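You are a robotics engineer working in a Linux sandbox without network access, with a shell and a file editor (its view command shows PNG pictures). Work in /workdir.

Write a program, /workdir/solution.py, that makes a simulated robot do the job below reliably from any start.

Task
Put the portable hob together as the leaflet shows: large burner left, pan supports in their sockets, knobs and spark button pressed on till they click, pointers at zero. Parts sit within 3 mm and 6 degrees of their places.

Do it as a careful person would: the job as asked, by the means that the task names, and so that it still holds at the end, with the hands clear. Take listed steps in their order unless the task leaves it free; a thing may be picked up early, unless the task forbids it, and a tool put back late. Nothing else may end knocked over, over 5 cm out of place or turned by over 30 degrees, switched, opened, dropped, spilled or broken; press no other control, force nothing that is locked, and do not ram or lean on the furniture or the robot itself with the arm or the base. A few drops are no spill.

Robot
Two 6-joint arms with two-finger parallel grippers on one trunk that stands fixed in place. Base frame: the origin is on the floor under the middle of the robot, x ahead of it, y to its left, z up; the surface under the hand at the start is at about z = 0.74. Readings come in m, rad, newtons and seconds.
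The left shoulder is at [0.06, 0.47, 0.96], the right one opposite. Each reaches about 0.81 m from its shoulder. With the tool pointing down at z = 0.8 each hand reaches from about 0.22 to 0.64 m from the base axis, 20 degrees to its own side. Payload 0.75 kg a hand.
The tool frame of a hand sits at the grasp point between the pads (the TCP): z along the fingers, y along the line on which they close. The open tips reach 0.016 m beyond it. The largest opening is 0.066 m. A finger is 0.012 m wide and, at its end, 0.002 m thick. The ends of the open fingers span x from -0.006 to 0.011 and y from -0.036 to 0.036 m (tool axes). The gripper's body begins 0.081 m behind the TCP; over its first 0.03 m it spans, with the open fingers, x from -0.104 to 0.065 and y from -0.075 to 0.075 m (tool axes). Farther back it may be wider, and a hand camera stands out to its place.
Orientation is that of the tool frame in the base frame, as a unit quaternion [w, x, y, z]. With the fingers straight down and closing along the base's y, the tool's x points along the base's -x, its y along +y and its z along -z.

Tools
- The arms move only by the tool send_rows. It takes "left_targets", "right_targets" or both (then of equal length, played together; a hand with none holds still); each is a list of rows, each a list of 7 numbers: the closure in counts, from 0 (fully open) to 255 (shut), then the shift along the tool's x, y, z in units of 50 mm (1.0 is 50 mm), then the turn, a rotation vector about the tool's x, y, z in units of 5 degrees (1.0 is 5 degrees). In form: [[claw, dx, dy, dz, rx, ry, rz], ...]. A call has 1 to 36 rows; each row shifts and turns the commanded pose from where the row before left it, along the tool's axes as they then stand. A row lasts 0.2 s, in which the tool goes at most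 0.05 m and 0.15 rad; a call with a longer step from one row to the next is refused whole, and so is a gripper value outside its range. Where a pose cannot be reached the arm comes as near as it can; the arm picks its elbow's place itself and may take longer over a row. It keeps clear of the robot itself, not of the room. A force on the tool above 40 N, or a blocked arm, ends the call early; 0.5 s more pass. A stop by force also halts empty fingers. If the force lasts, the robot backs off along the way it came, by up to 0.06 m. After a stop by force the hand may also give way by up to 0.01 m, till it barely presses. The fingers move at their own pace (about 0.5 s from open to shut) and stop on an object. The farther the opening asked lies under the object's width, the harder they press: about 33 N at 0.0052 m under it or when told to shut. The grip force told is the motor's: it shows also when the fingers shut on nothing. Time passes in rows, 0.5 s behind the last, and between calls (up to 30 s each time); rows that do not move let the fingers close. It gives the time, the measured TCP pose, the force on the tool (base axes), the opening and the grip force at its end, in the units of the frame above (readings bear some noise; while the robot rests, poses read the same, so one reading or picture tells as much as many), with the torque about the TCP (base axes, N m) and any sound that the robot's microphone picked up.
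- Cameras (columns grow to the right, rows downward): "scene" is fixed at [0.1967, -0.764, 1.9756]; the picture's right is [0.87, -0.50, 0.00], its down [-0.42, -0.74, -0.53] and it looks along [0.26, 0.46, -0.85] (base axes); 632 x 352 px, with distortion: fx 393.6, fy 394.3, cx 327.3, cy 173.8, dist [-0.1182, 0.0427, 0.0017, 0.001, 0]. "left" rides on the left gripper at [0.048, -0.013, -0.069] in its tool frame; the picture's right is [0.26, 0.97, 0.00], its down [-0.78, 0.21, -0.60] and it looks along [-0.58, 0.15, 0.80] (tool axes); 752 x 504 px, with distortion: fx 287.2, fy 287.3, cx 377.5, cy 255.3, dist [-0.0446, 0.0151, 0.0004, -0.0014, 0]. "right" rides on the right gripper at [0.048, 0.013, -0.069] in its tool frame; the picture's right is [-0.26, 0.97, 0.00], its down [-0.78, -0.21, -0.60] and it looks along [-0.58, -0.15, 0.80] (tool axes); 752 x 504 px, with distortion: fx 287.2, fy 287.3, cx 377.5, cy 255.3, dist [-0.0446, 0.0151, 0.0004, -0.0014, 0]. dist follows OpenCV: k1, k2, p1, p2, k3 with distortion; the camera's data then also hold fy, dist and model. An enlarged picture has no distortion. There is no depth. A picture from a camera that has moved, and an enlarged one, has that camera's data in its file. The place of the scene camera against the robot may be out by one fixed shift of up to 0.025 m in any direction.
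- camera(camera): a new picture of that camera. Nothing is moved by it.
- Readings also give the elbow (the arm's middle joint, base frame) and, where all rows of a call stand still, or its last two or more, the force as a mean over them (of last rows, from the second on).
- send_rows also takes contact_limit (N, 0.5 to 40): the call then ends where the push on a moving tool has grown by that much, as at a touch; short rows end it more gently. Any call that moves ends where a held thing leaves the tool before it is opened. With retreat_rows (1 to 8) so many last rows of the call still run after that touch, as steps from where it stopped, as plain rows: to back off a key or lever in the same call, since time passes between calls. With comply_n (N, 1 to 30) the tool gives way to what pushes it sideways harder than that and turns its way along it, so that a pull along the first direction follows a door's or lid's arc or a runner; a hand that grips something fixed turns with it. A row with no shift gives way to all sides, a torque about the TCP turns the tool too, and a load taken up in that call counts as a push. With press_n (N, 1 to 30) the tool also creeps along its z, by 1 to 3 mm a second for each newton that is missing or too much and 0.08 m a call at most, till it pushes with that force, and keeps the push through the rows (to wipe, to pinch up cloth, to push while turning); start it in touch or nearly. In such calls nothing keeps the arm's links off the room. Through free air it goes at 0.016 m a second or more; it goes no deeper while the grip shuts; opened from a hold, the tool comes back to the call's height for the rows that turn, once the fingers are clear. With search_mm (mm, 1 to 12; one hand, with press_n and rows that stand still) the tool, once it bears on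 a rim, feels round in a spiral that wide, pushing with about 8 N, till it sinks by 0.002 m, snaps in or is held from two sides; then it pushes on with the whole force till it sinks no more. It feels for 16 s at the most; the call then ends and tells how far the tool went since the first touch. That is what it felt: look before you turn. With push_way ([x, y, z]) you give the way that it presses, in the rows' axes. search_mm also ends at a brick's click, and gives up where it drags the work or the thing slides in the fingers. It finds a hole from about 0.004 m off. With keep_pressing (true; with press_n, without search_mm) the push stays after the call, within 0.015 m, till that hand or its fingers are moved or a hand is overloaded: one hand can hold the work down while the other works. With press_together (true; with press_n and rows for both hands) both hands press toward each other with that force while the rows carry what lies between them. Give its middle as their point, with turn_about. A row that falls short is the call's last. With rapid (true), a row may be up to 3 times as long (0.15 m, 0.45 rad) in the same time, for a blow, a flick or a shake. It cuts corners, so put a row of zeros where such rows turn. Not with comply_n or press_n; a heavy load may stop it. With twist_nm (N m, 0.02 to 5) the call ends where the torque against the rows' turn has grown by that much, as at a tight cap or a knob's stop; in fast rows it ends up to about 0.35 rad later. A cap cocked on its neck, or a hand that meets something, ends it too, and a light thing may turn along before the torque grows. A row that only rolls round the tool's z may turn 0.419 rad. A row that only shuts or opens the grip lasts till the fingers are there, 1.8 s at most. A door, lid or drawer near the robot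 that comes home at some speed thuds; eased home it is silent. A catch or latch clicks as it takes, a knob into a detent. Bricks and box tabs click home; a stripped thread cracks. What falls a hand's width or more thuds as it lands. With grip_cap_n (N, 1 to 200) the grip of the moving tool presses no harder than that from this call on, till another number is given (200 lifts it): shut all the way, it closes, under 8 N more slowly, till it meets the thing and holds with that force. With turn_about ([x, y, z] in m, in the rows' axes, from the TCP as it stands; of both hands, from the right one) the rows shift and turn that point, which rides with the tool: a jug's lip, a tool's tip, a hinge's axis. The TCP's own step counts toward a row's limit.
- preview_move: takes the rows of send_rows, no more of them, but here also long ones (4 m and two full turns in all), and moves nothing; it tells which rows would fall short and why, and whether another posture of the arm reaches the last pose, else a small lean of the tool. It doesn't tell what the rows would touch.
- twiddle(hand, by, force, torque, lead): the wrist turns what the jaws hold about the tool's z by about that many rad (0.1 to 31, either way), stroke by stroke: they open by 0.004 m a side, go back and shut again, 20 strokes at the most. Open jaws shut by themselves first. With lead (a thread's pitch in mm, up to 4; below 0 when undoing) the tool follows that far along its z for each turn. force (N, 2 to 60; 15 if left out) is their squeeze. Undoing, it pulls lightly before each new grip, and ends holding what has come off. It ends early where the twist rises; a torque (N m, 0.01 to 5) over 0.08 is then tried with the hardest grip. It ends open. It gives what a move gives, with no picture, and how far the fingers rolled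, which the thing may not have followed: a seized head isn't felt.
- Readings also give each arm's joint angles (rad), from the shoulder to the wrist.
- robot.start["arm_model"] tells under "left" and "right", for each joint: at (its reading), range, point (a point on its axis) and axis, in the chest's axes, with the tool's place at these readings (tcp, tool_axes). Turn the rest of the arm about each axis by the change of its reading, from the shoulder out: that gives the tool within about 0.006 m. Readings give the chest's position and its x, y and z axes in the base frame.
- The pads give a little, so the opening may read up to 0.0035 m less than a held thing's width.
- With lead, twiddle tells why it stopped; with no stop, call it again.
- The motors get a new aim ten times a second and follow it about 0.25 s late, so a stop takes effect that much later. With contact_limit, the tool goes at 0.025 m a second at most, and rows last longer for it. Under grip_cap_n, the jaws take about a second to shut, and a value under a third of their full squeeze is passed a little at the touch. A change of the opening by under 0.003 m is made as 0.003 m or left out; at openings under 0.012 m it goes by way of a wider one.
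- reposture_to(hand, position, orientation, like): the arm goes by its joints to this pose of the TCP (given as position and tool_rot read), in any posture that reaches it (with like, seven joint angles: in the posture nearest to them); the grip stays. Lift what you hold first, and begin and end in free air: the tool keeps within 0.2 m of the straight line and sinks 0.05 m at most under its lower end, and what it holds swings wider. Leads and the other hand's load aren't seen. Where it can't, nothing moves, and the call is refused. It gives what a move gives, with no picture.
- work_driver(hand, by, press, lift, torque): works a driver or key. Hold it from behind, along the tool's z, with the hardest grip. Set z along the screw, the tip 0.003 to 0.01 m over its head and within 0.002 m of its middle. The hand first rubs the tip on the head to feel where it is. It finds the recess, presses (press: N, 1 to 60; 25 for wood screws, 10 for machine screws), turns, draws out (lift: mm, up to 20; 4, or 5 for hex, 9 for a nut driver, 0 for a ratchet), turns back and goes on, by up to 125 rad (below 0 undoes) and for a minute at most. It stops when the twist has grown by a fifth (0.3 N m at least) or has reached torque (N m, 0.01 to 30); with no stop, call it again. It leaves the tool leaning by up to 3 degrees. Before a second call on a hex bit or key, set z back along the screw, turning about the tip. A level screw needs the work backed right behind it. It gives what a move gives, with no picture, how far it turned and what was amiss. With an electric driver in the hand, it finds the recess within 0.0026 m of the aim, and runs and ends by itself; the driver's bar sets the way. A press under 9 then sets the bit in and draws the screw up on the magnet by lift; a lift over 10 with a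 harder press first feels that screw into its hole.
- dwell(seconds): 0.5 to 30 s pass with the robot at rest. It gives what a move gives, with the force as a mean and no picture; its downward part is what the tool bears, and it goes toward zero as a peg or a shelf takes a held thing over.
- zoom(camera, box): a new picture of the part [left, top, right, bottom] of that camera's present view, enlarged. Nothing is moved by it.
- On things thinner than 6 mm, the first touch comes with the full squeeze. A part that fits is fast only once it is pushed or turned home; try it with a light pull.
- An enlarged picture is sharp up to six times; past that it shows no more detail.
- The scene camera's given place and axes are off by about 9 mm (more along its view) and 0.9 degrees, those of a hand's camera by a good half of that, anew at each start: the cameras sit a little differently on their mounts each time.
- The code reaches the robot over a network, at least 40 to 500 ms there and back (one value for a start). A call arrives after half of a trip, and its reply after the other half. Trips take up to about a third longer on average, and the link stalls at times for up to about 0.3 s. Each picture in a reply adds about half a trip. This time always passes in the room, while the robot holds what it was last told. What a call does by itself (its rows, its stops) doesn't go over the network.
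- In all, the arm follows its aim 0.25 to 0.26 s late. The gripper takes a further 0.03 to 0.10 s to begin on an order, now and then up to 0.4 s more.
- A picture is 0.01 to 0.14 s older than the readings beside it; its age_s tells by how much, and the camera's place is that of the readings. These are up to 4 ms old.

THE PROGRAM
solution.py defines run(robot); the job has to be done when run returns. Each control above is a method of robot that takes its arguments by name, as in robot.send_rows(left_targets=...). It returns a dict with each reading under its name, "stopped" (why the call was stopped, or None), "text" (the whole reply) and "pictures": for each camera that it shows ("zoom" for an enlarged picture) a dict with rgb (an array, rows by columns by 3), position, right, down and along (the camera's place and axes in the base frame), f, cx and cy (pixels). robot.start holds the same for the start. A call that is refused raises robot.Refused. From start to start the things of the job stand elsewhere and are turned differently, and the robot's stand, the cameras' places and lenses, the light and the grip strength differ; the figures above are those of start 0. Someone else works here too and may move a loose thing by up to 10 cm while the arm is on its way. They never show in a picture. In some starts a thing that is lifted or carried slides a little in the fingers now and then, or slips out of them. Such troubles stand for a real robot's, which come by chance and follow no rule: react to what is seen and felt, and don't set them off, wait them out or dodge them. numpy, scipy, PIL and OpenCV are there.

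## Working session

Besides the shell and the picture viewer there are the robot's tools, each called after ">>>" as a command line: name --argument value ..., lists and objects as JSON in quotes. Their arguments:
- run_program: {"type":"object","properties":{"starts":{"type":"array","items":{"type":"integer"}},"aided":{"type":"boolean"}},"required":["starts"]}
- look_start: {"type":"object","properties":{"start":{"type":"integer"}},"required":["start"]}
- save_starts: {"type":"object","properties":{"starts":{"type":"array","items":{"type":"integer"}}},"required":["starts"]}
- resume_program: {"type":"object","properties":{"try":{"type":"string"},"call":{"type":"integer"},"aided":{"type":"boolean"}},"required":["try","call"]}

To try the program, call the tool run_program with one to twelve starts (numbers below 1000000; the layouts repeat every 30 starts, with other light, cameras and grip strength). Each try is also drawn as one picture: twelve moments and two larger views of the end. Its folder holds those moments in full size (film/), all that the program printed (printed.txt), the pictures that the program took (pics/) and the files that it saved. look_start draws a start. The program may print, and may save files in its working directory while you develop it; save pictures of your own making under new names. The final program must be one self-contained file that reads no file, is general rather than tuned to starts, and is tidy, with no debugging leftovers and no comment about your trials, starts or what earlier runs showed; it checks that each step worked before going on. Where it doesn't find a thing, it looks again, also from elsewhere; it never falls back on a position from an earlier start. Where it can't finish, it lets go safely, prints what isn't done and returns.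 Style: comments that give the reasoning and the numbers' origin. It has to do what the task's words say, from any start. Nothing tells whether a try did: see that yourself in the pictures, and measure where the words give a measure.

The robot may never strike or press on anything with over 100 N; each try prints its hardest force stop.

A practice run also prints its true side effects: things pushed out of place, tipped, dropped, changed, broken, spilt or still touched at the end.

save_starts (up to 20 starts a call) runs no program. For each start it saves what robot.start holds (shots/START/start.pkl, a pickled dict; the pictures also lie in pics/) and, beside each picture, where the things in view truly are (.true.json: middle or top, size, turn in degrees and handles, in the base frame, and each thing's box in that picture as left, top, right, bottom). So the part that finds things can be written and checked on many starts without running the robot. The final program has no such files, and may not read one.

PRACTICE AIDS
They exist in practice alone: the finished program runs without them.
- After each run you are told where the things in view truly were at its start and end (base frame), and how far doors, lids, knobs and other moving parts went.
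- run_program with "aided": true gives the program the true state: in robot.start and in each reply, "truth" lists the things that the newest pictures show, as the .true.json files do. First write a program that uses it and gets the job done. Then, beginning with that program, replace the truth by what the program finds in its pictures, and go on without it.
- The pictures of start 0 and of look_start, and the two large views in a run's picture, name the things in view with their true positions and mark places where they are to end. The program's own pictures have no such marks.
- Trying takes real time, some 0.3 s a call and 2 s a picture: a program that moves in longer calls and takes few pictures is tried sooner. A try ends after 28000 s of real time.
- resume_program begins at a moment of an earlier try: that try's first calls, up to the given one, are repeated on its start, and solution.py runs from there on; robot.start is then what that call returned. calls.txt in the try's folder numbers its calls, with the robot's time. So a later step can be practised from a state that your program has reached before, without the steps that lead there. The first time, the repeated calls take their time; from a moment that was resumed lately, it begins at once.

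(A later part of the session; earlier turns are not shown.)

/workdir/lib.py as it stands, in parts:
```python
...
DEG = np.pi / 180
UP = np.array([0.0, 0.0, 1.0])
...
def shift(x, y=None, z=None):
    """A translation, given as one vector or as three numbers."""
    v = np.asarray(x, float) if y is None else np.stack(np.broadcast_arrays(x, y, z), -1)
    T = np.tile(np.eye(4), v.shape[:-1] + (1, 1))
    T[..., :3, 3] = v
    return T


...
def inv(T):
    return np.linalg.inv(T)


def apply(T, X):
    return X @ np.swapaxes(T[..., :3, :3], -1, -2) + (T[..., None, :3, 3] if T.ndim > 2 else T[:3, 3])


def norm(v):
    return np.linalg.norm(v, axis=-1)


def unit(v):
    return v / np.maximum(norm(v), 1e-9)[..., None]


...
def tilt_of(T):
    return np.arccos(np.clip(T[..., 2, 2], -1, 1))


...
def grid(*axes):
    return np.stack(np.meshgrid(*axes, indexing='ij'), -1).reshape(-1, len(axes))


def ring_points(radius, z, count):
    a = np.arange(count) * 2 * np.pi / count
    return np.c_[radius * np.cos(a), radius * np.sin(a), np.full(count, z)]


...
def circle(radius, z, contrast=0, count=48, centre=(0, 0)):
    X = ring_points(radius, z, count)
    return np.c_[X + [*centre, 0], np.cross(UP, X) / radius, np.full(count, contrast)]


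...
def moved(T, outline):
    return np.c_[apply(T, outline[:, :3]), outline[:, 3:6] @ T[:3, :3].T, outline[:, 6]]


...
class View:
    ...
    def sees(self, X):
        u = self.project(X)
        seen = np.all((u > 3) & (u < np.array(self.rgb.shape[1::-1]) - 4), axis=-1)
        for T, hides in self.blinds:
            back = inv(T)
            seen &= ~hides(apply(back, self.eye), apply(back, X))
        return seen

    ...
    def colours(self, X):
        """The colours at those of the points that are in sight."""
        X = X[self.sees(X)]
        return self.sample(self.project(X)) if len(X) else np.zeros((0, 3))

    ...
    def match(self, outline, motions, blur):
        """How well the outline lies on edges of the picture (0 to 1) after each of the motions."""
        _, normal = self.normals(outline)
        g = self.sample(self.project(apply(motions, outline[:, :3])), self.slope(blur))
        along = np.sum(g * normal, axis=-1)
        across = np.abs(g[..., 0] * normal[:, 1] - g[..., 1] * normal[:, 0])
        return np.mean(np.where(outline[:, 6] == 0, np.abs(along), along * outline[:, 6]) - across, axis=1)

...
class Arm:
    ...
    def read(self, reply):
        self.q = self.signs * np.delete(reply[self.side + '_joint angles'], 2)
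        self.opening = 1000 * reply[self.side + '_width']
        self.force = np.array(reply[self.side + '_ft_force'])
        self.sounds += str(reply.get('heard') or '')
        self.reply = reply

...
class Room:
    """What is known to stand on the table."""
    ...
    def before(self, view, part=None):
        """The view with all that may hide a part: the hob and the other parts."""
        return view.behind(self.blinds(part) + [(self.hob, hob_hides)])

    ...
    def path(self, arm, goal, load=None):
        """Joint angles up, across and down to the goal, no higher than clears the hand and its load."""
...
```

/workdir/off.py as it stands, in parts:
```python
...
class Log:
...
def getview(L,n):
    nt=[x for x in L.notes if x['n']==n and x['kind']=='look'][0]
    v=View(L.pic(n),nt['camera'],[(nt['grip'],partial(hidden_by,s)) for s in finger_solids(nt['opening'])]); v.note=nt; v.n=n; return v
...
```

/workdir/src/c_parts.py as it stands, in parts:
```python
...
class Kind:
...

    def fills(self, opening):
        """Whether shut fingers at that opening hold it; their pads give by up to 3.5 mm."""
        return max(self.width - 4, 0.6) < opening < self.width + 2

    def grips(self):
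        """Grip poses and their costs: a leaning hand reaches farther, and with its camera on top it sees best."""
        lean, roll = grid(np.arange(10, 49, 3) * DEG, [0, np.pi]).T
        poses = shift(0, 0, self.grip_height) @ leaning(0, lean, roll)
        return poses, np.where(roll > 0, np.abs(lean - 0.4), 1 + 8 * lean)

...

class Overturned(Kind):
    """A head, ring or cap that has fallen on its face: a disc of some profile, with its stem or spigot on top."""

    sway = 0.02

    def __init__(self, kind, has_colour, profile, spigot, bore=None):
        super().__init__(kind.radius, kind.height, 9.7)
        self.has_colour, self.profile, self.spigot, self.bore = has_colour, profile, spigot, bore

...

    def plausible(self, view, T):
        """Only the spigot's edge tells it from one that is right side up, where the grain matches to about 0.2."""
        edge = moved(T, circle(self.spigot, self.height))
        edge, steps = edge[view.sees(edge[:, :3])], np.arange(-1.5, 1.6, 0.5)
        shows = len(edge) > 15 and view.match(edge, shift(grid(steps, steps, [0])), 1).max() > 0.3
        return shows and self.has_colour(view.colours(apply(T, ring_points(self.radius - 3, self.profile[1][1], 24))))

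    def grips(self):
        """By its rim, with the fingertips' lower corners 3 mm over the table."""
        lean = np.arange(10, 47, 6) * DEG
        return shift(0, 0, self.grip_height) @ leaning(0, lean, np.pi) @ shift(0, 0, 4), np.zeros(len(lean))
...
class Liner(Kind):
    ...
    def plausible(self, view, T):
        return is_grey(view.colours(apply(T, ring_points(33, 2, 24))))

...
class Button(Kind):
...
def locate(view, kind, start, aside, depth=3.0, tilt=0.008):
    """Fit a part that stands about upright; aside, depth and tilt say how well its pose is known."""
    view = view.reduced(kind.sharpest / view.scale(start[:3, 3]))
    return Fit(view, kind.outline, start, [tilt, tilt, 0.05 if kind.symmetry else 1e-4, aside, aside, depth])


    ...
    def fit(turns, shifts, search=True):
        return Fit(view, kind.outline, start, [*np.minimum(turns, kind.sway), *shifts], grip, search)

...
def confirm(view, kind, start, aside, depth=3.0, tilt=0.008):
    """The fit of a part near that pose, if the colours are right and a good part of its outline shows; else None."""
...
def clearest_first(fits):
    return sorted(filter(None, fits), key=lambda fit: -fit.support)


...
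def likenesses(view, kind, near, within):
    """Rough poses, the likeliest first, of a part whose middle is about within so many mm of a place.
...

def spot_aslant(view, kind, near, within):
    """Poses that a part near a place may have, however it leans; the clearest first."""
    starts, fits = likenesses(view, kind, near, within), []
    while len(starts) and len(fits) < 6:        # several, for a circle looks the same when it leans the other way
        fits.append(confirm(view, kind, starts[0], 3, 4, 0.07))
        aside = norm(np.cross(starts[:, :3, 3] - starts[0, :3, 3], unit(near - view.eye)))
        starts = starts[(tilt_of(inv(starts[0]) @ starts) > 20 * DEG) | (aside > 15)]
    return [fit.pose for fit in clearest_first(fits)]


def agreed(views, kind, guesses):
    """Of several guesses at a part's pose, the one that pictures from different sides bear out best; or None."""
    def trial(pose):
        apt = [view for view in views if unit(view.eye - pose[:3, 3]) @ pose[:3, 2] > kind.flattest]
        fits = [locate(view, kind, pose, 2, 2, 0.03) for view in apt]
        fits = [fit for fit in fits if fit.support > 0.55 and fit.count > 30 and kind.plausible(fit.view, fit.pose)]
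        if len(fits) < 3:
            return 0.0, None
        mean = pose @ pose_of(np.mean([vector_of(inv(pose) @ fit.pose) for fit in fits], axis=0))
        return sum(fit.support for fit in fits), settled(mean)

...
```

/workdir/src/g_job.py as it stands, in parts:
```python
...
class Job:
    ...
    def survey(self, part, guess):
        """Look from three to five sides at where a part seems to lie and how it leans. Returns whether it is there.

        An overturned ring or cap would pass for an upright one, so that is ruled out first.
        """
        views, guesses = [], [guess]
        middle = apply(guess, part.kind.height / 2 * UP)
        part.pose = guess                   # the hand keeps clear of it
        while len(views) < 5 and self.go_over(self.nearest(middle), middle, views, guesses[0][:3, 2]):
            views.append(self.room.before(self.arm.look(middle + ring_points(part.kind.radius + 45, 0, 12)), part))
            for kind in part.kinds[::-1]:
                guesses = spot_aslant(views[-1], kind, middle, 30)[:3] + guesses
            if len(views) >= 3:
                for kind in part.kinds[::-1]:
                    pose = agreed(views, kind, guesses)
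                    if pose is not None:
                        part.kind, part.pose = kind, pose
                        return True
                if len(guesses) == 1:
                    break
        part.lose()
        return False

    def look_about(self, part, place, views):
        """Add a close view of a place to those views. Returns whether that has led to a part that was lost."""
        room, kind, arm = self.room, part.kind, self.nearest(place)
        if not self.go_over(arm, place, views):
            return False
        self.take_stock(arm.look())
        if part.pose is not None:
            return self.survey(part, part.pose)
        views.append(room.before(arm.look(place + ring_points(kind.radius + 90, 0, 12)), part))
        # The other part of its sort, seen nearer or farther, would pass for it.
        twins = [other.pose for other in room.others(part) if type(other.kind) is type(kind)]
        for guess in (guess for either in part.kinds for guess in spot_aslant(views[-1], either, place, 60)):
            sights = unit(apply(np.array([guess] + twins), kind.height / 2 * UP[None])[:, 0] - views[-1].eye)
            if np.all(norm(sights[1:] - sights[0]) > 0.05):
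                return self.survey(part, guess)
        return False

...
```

View /workdir/v/m.png

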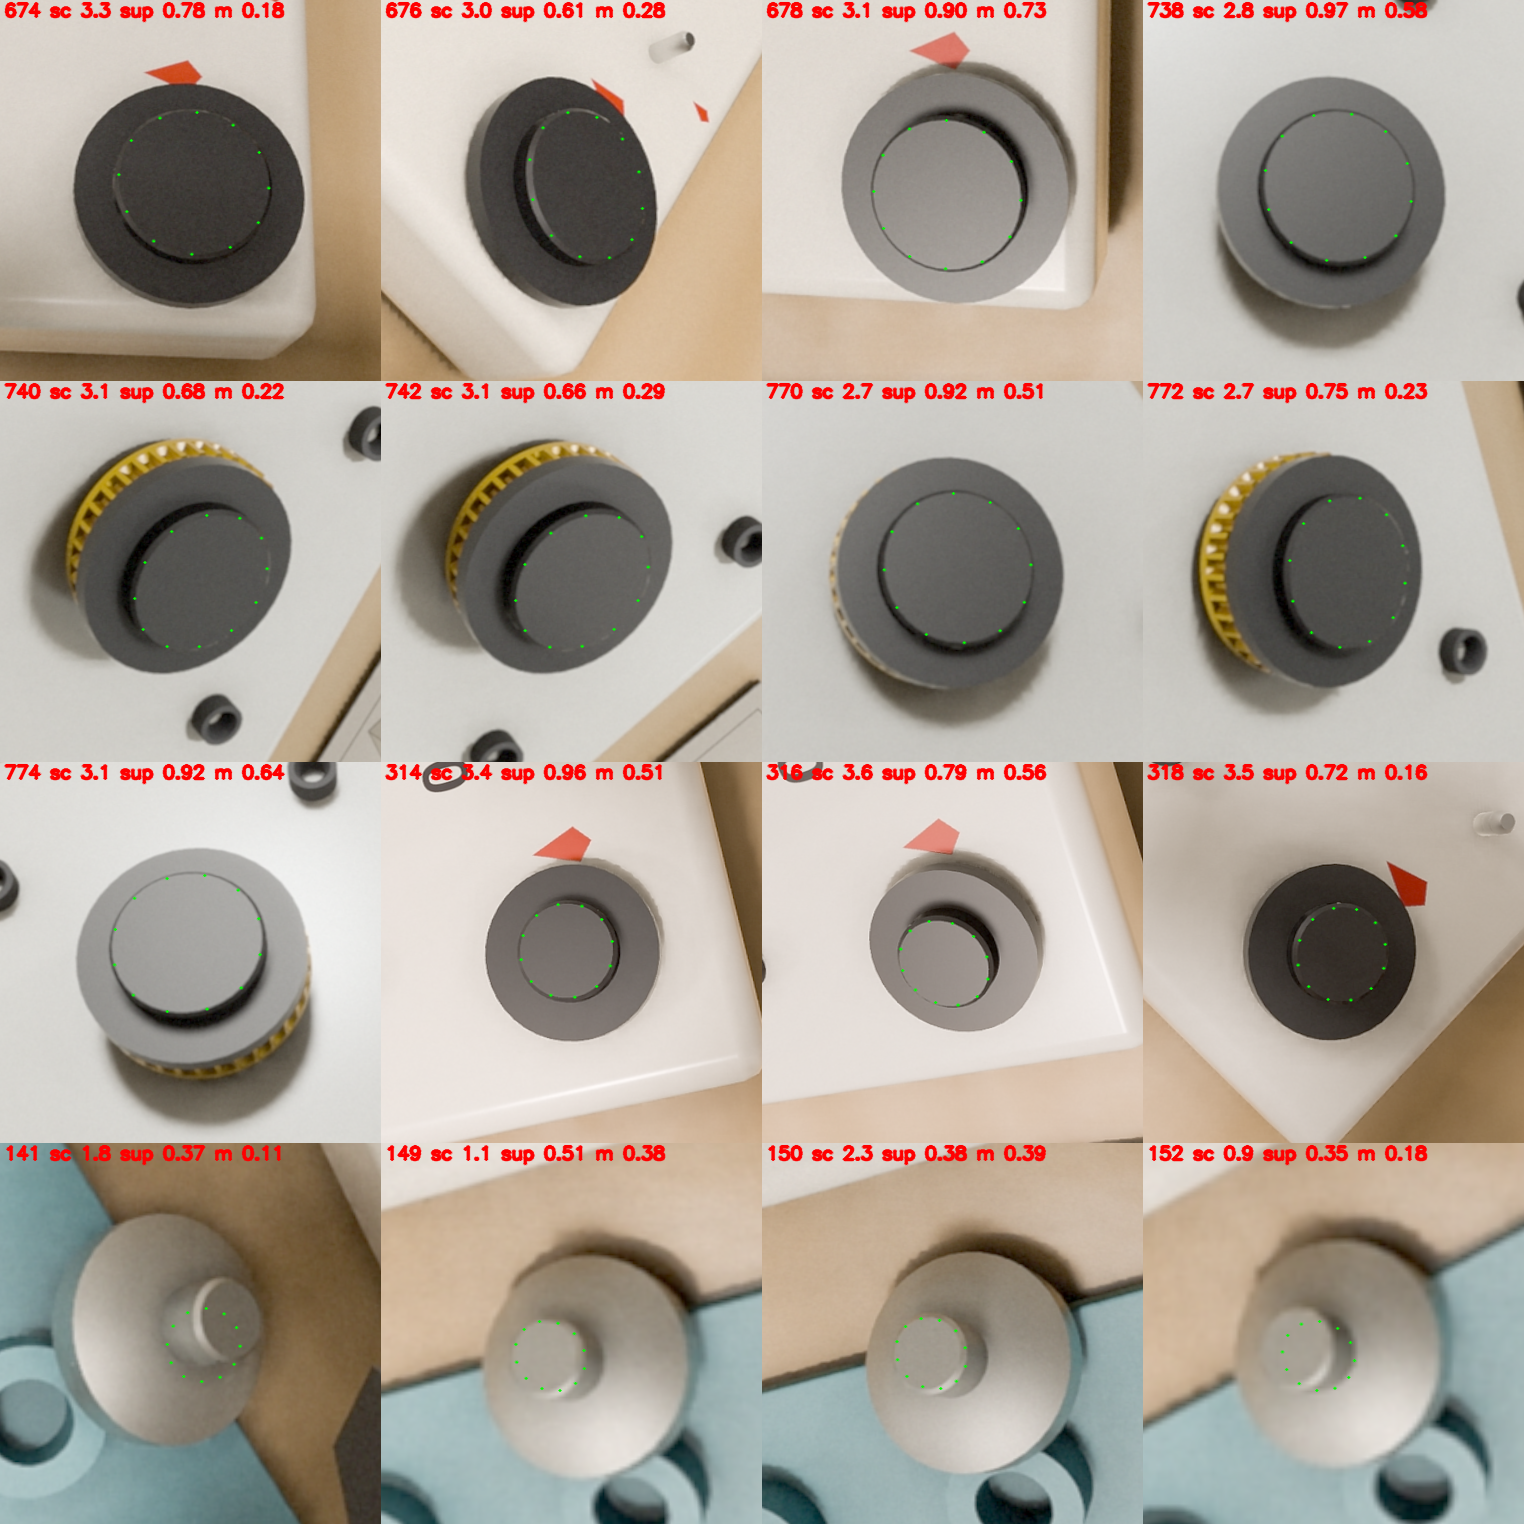

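```bash
cd /workdir && python - <<'EOF'
def sub(f,a,b,n=1):
    s=open(f).read(); assert s.count(a)==1,(f,a,s.count(a)); open(f,'w').write(s.replace(a,b))
P='src/c_parts.py'
s=open(P).read(); a=s.index('    def plausible',s.index('class Overturned')); b=s.index('    def grips',a)
s=s[:a]+'''    def plausible(self, view, T):
        return self.has_colour(view.colours(apply(T, ring_points(self.spigot - 2, self.height, 24))))

    def proven_by(self, fit):
        """Only the spigot's edge tells it from one that is right side up, on which the grain matches to about 0.2."""
        edge, steps = moved(fit.pose, circle(self.spigot, self.height)), np.arange(-1, 1.1, 0.5)
        edge = edge[fit.view.sees(edge[:, :3])]
        return len(edge) > 30 and fit.view.match(edge, shift(grid(steps, steps, [0])), 1).max() > 0.4

'''+s[b:]
open(P,'w').write(s)
sub(P,'''    def fills(self, opening):''','''    def proven_by(self, fit):
        """Whether a fit shows what tells it from the same part the other way up."""
        return True

    def fills(self, opening):''')
sub(P,'''def spot_aslant(view, kind, near, within):
    """Poses that a part near a place may have, however it leans; the clearest first."""
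    starts, fits = likenesses(view, kind, near, within), []
    while len(starts) and len(fits) < 6:        # several, for a circle looks the same when it leans the other way
        fits.append(confirm(view, kind, starts[0], 3, 4, 0.07))
        aside = norm(np.cross(starts[:, :3, 3] - starts[0, :3, 3], unit(near - view.eye)))
        starts = starts[(tilt_of(inv(starts[0]) @ starts) > 20 * DEG) | (aside > 15)]
    return [fit.pose for fit in clearest_first(fits)]
''','''def spot_aslant(view, kind, near, within):
    """Fits of a part near a place, however it leans; the clearest first."""
    starts, fits = likenesses(view, kind, near, within), []
    while len(starts) and len(fits) < 6:        # several, for a circle looks the same when it leans the other way
        fits.append(confirm(view, kind, starts[0], 3, 4, 0.07))
        aside = norm(np.cross(starts[:, :3, 3] - starts[0, :3, 3], unit(near - view.eye)))
        starts = starts[(tilt_of(inv(starts[0]) @ starts) > 20 * DEG) | (aside > 15)]
    return clearest_first(fits)
''')
sub(P,"        if len(fits) < 3:\n","        if len(fits) < 3 or not any(map(kind.proven_by, fits)):\n")
J='src/g_job.py'
sub(J,'''                guesses = spot_aslant(views[-1], kind, middle, 30)[:3] + guesses
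''','''                guesses = [fit.pose for fit in spot_aslant(views[-1], kind, middle, 30)[:3]] + guesses
''')
sub(J,'''        for guess in (guess for either in part.kinds for guess in spot_aslant(views[-1], either, place, 60)):
            sights = unit(apply(np.array([guess] + twins), kind.height / 2 * UP[None])[:, 0] - views[-1].eye)
            if np.all(norm(sights[1:] - sights[0]) > 0.05):
                return self.survey(part, guess)
''','''        for fit in clearest_first(fit for either in part.kinds for fit in spot_aslant(views[-1], either, place, 60)):
            sights = unit(apply(np.array([fit.pose] + twins), kind.height / 2 * UP[None])[:, 0] - views[-1].eye)
            if np.all(norm(sights[1:] - sights[0]) > 0.05):
                return self.survey(part, fit.pose)
''')
EOF
python build.py; cat > ev15.py <<'EOF'
"""agreed() for both sides on logged surveys, from the logged poses"""
from off import *
import sys,time
from multiprocessing import Pool
cv2.setNumThreads(1)
def job(a):
    d,nt=a; L=Log(d); room=Room(); room.hob=nt['hob']
    for p in room.parts: p.pose=dict(nt['others']).get(p.name)
    part=[p for p in room.parts if p.name==nt['name']][0]; k=part.kinds[-1]
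    views=[room.before(getview(L,n),part) for n in nt['views']]; gs=[nt['pose']]+[shift(0,0,z)@nt['pose'] for z in (3,)]
    out=[]
    for v in views:
        f=locate(v,k,gs[-1],2,2,.03); e=moved(f.pose,circle(k.spigot,k.height)); e=e[v.sees(e[:,:3])]; st=np.arange(-1,1.1,.5)
        out.append('%.2f/%.2f%s'%(f.support,f.view.match(e,shift(grid(st,st,[0])),1).max() if len(e) else -1,'' if k.plausible(f.view,f.pose) else 'x'))
    r=agreed(views,k,gs); t=nt['truth']['tilt']
    return '%s %s %s n%d T%d -> %s | %s'%('OK ' if (r is not None)==(t>120) else 'BAD',os.path.basename(d),nt['name'],nt['n'],t,r is not None,' '.join(out))
if __name__=='__main__':
    jobs=[]
    for r in sys.argv[1:]:
        for d in sorted(glob.glob('/workdir/runs/'+r+'*')):
            seen={}
            for nt in Log(d).notes:
                if nt['kind']=='survey' and nt['truth'] and nt['pose'] is not None and any(w in nt['name'] for w in('head','ring','cap')):
                    key=nt['name'],nt['truth']['tilt']; seen[key]=seen.get(key,0)+1
                    if seen[key]<=4: jobs.append((d,nt))
    with Pool(2) as p:
        for s in sorted(p.map(job,jobs),key=lambda s:s.split()[2:5]): print(s)
EOF
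cat > t.py <<'EOF'
from off import *
import time
L=Log('030_start2'); nt=[x for x in L.notes if x['kind']=='survey' and x['n']==147][0]; room=Room(); room.hob=nt['hob']
for p in room.parts: p.pose=dict(nt['others']).get(p.name)
part=room.parts[3]
for n in (141,150):
    v=room.before(getview(L,n),part); t=time.time()
    for k in part.kinds:
        print(n,type(k).__name__,[(round(f.support,2),apply(f.pose,16.5*UP).round().tolist(),round(tilt_of(f.pose)/DEG)) for f in spot_aslant(v,k,np.array([590,140,797.]),60)],'%.0fs'%(time.time()-t))
EOF
export OMP_NUM_THREADS=1; timeout 100 python t.py; time timeout 200 python ev15.py 030 027 023 | cut -c1-150; grep -nE "^n(1[0-3][0-9]) " runs/030_start3/log.txt | grep -E "held vs|ROUTE" | cut -c1-120
```

```text
141 Head [] 6s
141 Overturned [(0.67, [579.0, 133.0, 749.0], 18), (0.67, [587.0, 149.0, 765.0], 48), (0.6, [582.0, 137.0, 764.0], 26)] 10s
150 Head [] 5s
150 Overturned [(0.92, [582.0, 138.0, 768.0], 27)] 7s
OK  030_start2 large burner cap n678 T180 -> True | 0.79/0.17 0.55/0.29 0.90/0.73
OK  030_start2 large burner cap n742 T180 -> True | 0.97/0.58 0.64/0.23 0.72/0.28
OK  030_start2 large burner cap n774 T180 -> True | 0.92/0.51 0.63/0.27 0.92/0.64
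OK  030_start2 large burner cap n804 T180 -> True | 0.94/0.67 0.97/0.63 0.94/0.56
OK  030_start2 large burner cap n826 T0 -> False | 0.50/-0.02 0.51/0.01 0.38/0.01
OK  030_start2 large burner cap n861 T0 -> False | 0.47/-0.01 0.52/-0.00 0.55/-0.02
OK  030_start2 large burner cap n895 T0 -> False | 0.46/-0.01 0.53/0.04 0.50/0.04
OK  030_start2 large burner cap n927 T0 -> False | 0.48/-0.01 0.53/-0.00 0.48/-0.02
OK  027_start22 large burner cap n310 T0 -> False | 0.43/-0.00x 0.40/0.01 0.40/0.06
OK  027_start25 large burner cap n316 T0 -> False | 0.53/-0.01 0.41/0.01 0.42/-0.00
OK  027_start8 large burner cap n326 T0 -> False | 0.53/-0.00 0.41/0.01 0.41/0.01
OK  023_start34 large burner cap n261 T0 -> False | 0.42/-0.01 0.45/0.01 0.42/0.10
OK  023_start34 large burner cap n280 T0 -> False | 0.41/-0.00 0.40/0.01 0.38/0.00
OK  030_start2 large burner head n115 T180 -> True | 0.96/0.70 0.95/0.73 0.89/0.45
OK  027_start22 large burner head n189 T0 -> False | 0.65/0.29 0.32/0.14 0.24/0.46
OK  027_start25 large burner head n196 T0 -> False | 0.60/0.32 0.26/0.52 0.34/0.10
OK  027_start8 large burner head n208 T0 -> False | 0.64/0.30 0.25/0.57 0.26/0.51
OK  027_start9 large burner head n229 T81 -> False | 0.26/0.53 0.29/0.51 0.30/0.39
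OK  030_start2 large flame ring n194 T0 -> False | 0.25/0.11 0.38/0.28 0.35/0.26 0.24/0.14
OK  030_start2 large flame ring n223 T0 -> False | 0.21/0.11 0.36/0.14 0.25/0.31
OK  030_start2 large flame ring n246 T0 -> False | 0.13/0.10 0.28/0.12x 0.36/0.27 0.35/0.15
OK  030_start2 large flame ring n276 T0 -> False | 0.21/0.11 0.16/0.13x 0.36/0.19 0.36/0.25
OK  027_start22 large flame ring n233 T0 -> False | 0.31/0.01 0.27/0.13x 0.34/0.14 0.31/0.18
OK  027_start25 large flame ring n237 T0 -> False | 0.36/0.00 0.28/0.15 0.27/0.21
OK  027_start8 large flame ring n249 T0 -> False | 0.37/0.01 0.30/0.13 0.22/0.12
OK  030_start3 small burner cap n318 T180 -> True | 0.96/0.50 0.79/0.55 0.70/0.17
OK  027_start22 small burner cap n348 T0 -> False | 0.40/-0.01 0.51/0.01 0.41/0.16
OK  027_start25 small burner cap n383 T0 -> False | 0.42/0.02 0.44/0.06 0.37/0.06 0.34/0.30
OK  027_start25 small burner cap n458 T0 -> False | 0.40/0.04 0.43/0.04 0.40/0.02 0.38/0.00
OK  027_start25 small burner cap n496 T0 -> False | 0.41/0.06 0.41/0.02 0.37/0.00
OK  027_start25 small burner cap n564 T0 -> False | 0.23/0.02 0.26/0.20 0.20/0.01 0.39/0.01 0.43/0.04
OK  023_start42 small burner cap n263 T0 -> False | 0.55/-0.00 0.50/0.02 0.53/0.12
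OK  023_start7 small burner cap n306 T0 -> False | 0.47/-0.01 0.47/0.00 0.56/0.18
OK  030_start3 small burner head n67 T180 -> True | 0.88/0.46 0.99/0.70 0.89/0.49
OK  030_start3 small burner head n88 T180 -> True | 0.89/0.61 0.90/0.76 0.90/0.76
OK  030_start3 small burner head n160 T62 -> False | 0.32/0.58 0.27/0.57 0.29/0.55
OK  027_start8 small burner head n167 T0 -> False | 0.22/0.30 0.29/0.30 0.34/0.41
OK  027_start9 small burner head n164 T0 -> False | 0.41/0.14 0.41/0.61 0.23/0.54
OK  023_start7 small burner head n147 T0 -> False | 0.33/0.27 0.26/0.50 0.28/0.44
OK  023_start7 small burner head n167 T0 -> False | 0.42/0.13 0.25/0.52 0.21/0.51
OK  030_start2 small flame ring n615 T180 -> True | 0.99/0.58 0.77/0.45 0.74/0.58
OK  030_start2 small flame ring n635 T0 -> False | 0.46/0.01 0.38/0.01 0.32/0.22
OK  027_start22 small flame ring n271 T0 -> False | 0.44/0.02 0.34/0.20 0.31/0.00
OK  027_start25 small flame ring n277 T14 -> False | 0.40/0.02 0.32/0.09 0.27/0.07
OK  027_start8 small flame ring n287 T0 -> False | 0.42/0.01 0.34/0.19 0.31/-0.00
OK  027_start9 small flame ring n342 T0 -> False | 0.50/0.01 0.29/0.07 0.31/0.06
OK  027_start9 small flame ring n416 T0 -> False | 0.47/0.00 0.29/0.01 0.32/0.06
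OK  027_start9 small flame ring n493 T0 -> False | 0.47/0.00 0.29/0.02 0.25/0.19x 0.33/0.05
OK  027_start9 small flame ring n567 T17 -> False | 0.42/-0.00 0.37/0.01 0.32/0.21
OK  023_start7 small flame ring n243 T0 -> False | 0.51/0.01 0.31/0.21 0.30/0.01
OK  023_start7 small flame ring n263 T0 -> False | 0.46/0.01 0.28/0.20 0.36/0.04
110:n101 t348  held vs seat [-0.2  0.3 -0.2 -1.5 -0.4  8.9]
114:n103 t351  held vs seat [ 0.1 -0.3 -0.2 -0.5  0.8  0.3]
118:n105 t356 ROUTE small burner head left az -33 lean 10 top -> az -33 lean 10 top [-120.  145.    0.]
129:n114 t389  held vs seat [-0.3  0.1 -0.3  0.9  0.5 30.2]
133:n116 t392  held vs seat [-0.1 -0.1 -0.1 -1.3  0.5 20. ]
137:n118 t394  held vs seat [ 0.1 -0.1 -0.1  0.1  1.2 13.6]
141:n120 t398  held vs seat [ 0.2 -0.4 -0.  -0.5 -0.5  0.3]
145:n122 t402 ROUTE small burner head left az -33 lean 11 top -> az -33 lean 10 top [-120.  145.    0.]
156:n131 t431  held vs seat [-0.1  0.1 -0.1 -0.4  0.1 27.3]
160:n133 t433  held vs seat [-0.2 -0.4 -0.1 -0.  -0.2 20.5]
164:n135 t435  held vs seat [-0.1 -0.7  0.   0.9  0.1 16.1]
168:n137 t438  held vs seat [-0.1 -0.4 -0.1 -0.   0.2  0.6]
172:n139 t443 ROUTE small burner head left az -68 lean 46 top -> az   2 lean 69 bot [-95.   145.    23.74]
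real	1m14.803s
user	2m10.571s
sys	0m4.498s
```

```bash
cd /workdir && ls && wc -l src/*.py && diff <(cat src_026/*.py) <(cat src/*.py) | head -400
```

```text
a1.py
a2.py
a3.py
a4.py
asl.py
ba.py
ba2.py
build.py
cal.py
cal0_left.pkl
cal0_right.pkl
cands.pkl
dev
dr.py
ds.py
e1.py
e2.py
e3.py
e4.py
e5.py
e6.py
e7.py
e8.py
e9.py
endpics.py
ev.py
ev1.py
ev10.py
ev11.py
ev12.py
ev13.py
ev14.py
ev15.py
ev2.py
ev3.py
ev4.py
ev5.py
ev6.py
ev7.py
ev8.py
ev9.py
fin.py
fing.py
geo.py
harness.py
judge.py
lagfit.py
lagfit2.py
lagfit3.py
lagfit4.py
lg.sh
lib.py
mc.py
mc2.py
mc3.py
mc4.py
mc5.py
mock.py
mont.py
mounts.py
off.py
ov.py
pics
runs
shots
side.py
sm.py
solution.py
solution_026.py
src
src_016
src_020
src_022
src_024
src_026
start0
study.pkl
study.py
study2.py
t.py
t2.py
tab.py
tr.py
v
views.pkl
views2.pkl
world.py
x1.py
x2.py
x3.py
x4.py
x5.py
xall.py
xdrop.py
xflip.py
xlie.py
xs.py
zseq.py
  106 src/a_geom.py
  262 src/b_view.py
  115 src/c_hob.py
  477 src/c_parts.py
   42 src/d_hand.py
  282 src/e_arm.py
  166 src/f_room.py
  465 src/g_job.py
 1915 total
498a499,507
> def is_grey(colours):
>     return tint(colours).min() > 0.7
> 
> 
> def is_brass(colours):
>     red, green, blue = tint(colours)
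>     return red > 0.95 and green > 0.5 and blue < 0.85 * green
> 
> 
519a529
>     overturned = None     # the sort that it is when it lies on its face, if it can be turned back
530a541,544
>     def proven_by(self, fit):
>         """Whether a fit shows what tells it from the same part the other way up."""
>         return True
> 
553a568,602
> class Overturned(Kind):
>     """A head, ring or cap that has fallen on its face: a disc of some profile, with its stem or spigot on top."""
> 
>     sway = 0.02
> 
>     def __init__(self, kind, has_colour, profile, spigot, bore=None):
>         super().__init__(kind.radius, kind.height, 9.7)
>         self.has_colour, self.profile, self.spigot, self.bore = has_colour, profile, spigot, bore
> 
>     def outline(self, eye):
>         disc = turned(self.profile, eye)
>         shows = ~hidden_by(prism(self.spigot + 1, 0, self.height), eye, disc[:, :3])
>         return np.vstack([disc[shows]] + [circle(r, self.height) for r in (self.spigot, self.bore) if r])
> 
>     def plausible(self, view, T):
>         return self.has_colour(view.colours(apply(T, ring_points(self.spigot - 2, self.height, 24))))
> 
>     def proven_by(self, fit):
>         """Only the spigot's edge tells it from one that is right side up, on which the grain matches to about 0.2."""
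>         edge, steps = moved(fit.pose, circle(self.spigot, self.height)), np.arange(-1, 1.1, 0.5)
>         edge = edge[fit.view.sees(edge[:, :3])]
>         return len(edge) > 30 and fit.view.match(edge, shift(grid(steps, steps, [0])), 1).max() > 0.4
> 
>     def grips(self):
>         """By its rim, with the fingertips' lower corners 3 mm over the table."""
>         lean = np.arange(10, 47, 6) * DEG
>         return shift(0, 0, self.grip_height) @ leaning(0, lean, np.pi) @ shift(0, 0, 4), np.zeros(len(lean))
> 
>     def brinks(self):
>         """Poses on its edge, 25 degrees past the upright, from which it topples right side up onto the origin."""
>         tilt = 115 * DEG
>         depth = max(r * np.sin(tilt) - z * np.cos(tilt) for r, z in self.profile + [(self.spigot, self.height)])
>         return turn(2, np.arange(90, 271, 30) * DEG) @ shift(-25, 0, depth) @ turn(1, tilt)
> 
> 
578c627
<         return tint(view.colours(apply(T, ring_points(33, 2, 24)))).min() > 0.7
---
>         return is_grey(view.colours(apply(T, ring_points(33, 2, 24))))
597a647
>         self.overturned = Overturned(self, is_grey, [(radius, 0), (radius, 9), (17, 17.8)], 8.8)
640a691
>         self.overturned = Overturned(self, is_brass, [(radius, 0), (radius, 11)], radius - 5.5, bore + 1)
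649,650c700
<         red, green, blue = tint(view.colours(apply(T, ring_points((self.radius + self.bore) / 2, 16, 24))))
<         return red > 0.95 and green > 0.5 and blue < 0.85 * green
---
>         return is_brass(view.colours(apply(T, ring_points((self.radius + self.bore) / 2, 16, 24))))
660a711
>         self.overturned = Overturned(self, is_grey, [(radius, 2.2), (radius, 7.7)], radius - 10.5)
669c720
<         if not (tint(top).min() > 0.7 and brightness(top) < 0.85 * brightness(round_it)):
---
>         if not (is_grey(top) and brightness(top) < 0.85 * brightness(round_it)):
889c940
<     """Poses that a part near a place may have, however it leans; the clearest first."""
---
>     """Fits of a part near a place, however it leans; the clearest first."""
895c946
<     return [fit.pose for fit in clearest_first(fits)]
---
>     return clearest_first(fits)
904c955
<         if len(fits) < 3:
---
>         if len(fits) < 3 or not any(map(kind.proven_by, fits)):
1255a1307
>         self.kinds = [kind, kind.overturned] if kind.overturned else [kind]       # what it may show itself as
1258a1311,1314
>     @property
>     def is_overturned(self):
>         return self.kind is not self.kinds[0]
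> 
1261c1317
<             self.pose, self.lost_at = None, self.pose[:3, 3]
---
>             self.kind, self.pose, self.lost_at = self.kinds[0], None, self.pose[:3, 3]
1350a1407,1412
>     def beside_spindles(self, part, rests):
>         """Those poses at each place beside the spindles where there is room for the part, in the hob's frame."""
>         rim = ring_points(part.kind.radius, 5, 16)
>         places = [shift(SPINDLE_X, y, 0) for y in (45, -45, 145, -145) if part.kind.radius < 30]
>         return [T @ rest for T in places if self.clearance(apply(self.hob @ T, rim), part).min() > 4 for rest in rests]
> 
1353,1354c1415
<         kind, rim = part.kind, ring_points(part.kind.radius, 5, 16)
<         places = [shift(SPINDLE_X, y, 0) for y in (45, -45, 145, -145) if kind.radius < 30]      # beside the spindles
---
>         kind = part.kind
1356c1417
<         stops = [T @ rest for T in places if self.clearance(apply(self.hob @ T, rim), part).min() > 4 for rest in rests]
---
>         stops = self.beside_spindles(part, rests)
1504c1565
<         if offset(room.hob @ part.seat, part.pose, kind)[0] > 15 or tilt_of(part.pose) > 0.2:
---
>         if part.is_overturned or offset(room.hob @ part.seat, part.pose, kind)[0] > 15 or tilt_of(part.pose) > 0.2:
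1573,1575c1634,1639
<         """Look from three to five sides at where a part seems to lie and how it leans. Returns whether it is there."""
<         kind, views, guesses = part.kind, [], [guess]
<         middle = apply(guess, kind.height / 2 * UP)
---
>         """Look from three to five sides at where a part seems to lie and how it leans. Returns whether it is there.
> 
>         An overturned ring or cap would pass for an upright one, so that is ruled out first.
>         """
>         views, guesses = [], [guess]
>         middle = apply(guess, part.kind.height / 2 * UP)
1578,1579c1642,1644
<             views.append(self.room.before(self.arm.look(middle + ring_points(kind.radius + 45, 0, 12)), part))
<             guesses = spot_aslant(views[-1], kind, middle, 30)[:3] + guesses
---
>             views.append(self.room.before(self.arm.look(middle + ring_points(part.kind.radius + 45, 0, 12)), part))
>             for kind in part.kinds[::-1]:
>                 guesses = [fit.pose for fit in spot_aslant(views[-1], kind, middle, 30)[:3]] + guesses
1581,1584c1646,1650
<                 pose = agreed(views, kind, guesses)
<                 if pose is not None:
<                     part.pose = pose
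<                     return True
---
>                 for kind in part.kinds[::-1]:
>                     pose = agreed(views, kind, guesses)
>                     if pose is not None:
>                         part.kind, part.pose = kind, pose
>                         return True
1601,1602c1667,1668
<         for guess in spot_aslant(views[-1], kind, place, 60):
<             sights = unit(apply(np.array([guess] + twins), kind.height / 2 * UP[None])[:, 0] - views[-1].eye)
---
>         for fit in clearest_first(fit for either in part.kinds for fit in spot_aslant(views[-1], either, place, 60)):
>             sights = unit(apply(np.array([fit.pose] + twins), kind.height / 2 * UP[None])[:, 0] - views[-1].eye)
1604c1670
<                 return self.survey(part, guess)
---
>                 return self.survey(part, fit.pose)
1641c1707,1708
<         If no arm can take it straight to its seat, it is first put down where one can.
---
>         If no arm can take it straight to its seat, it is first put down where one can. An overturned
>         one is bound for a brink instead, since no wrist can turn it all the way over the table.
1643a1711
>         ends = room.beside_spindles(part, part.kind.brinks()) if part.is_overturned else [part.seat]
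1645,1647c1713,1715
<         def best(source, goal):
<             plans = [(*room.plan(arm, part, source, room.hob @ goal), arm, goal) for arm in self.arms]
<             return min(plans, key=lambda way: way[0])
---
>         def best(source, goals):
>             plans = [(*room.plan(arm, part, source, room.hob @ T), arm, T) for arm in self.arms for T in goals]
>             return min(plans, key=lambda way: way[0], default=[np.inf])
1649c1717
<         ways = [best(part.pose, part.seat)]
---
>         ways = [best(part.pose, ends)]
1652c1720
<                 cost, *way = best(part.pose, stop)
---
>                 cost, *way = best(part.pose, [stop])
1654c1722
<                     ways.append((cost + best(room.hob @ stop, part.seat)[0], *way))
---
>                     ways.append((cost + best(room.hob @ stop, ends)[0], *way))
1735a1804,1813
>     def topple(self, brink):
>         """Set the held part down on its edge and let it fall over. Where it comes to lie has to be seen."""
>         arm, part = self.arm, self.load
>         grip = self.room.hob @ brink @ inv(arm.held)
>         self.travel(arm, arm.reach(shift(25 * UP) @ grip))
>         arm.follow([arm.reach(grip)], pace=4, gain=0)
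>         part.pose = arm.grip @ arm.held
>         self.release()
>         part.lose()
> 
1756a1835,1836
>         if tilt_of(goal) > np.pi / 2:
>             return self.topple(goal @ end @ inv(start))
```

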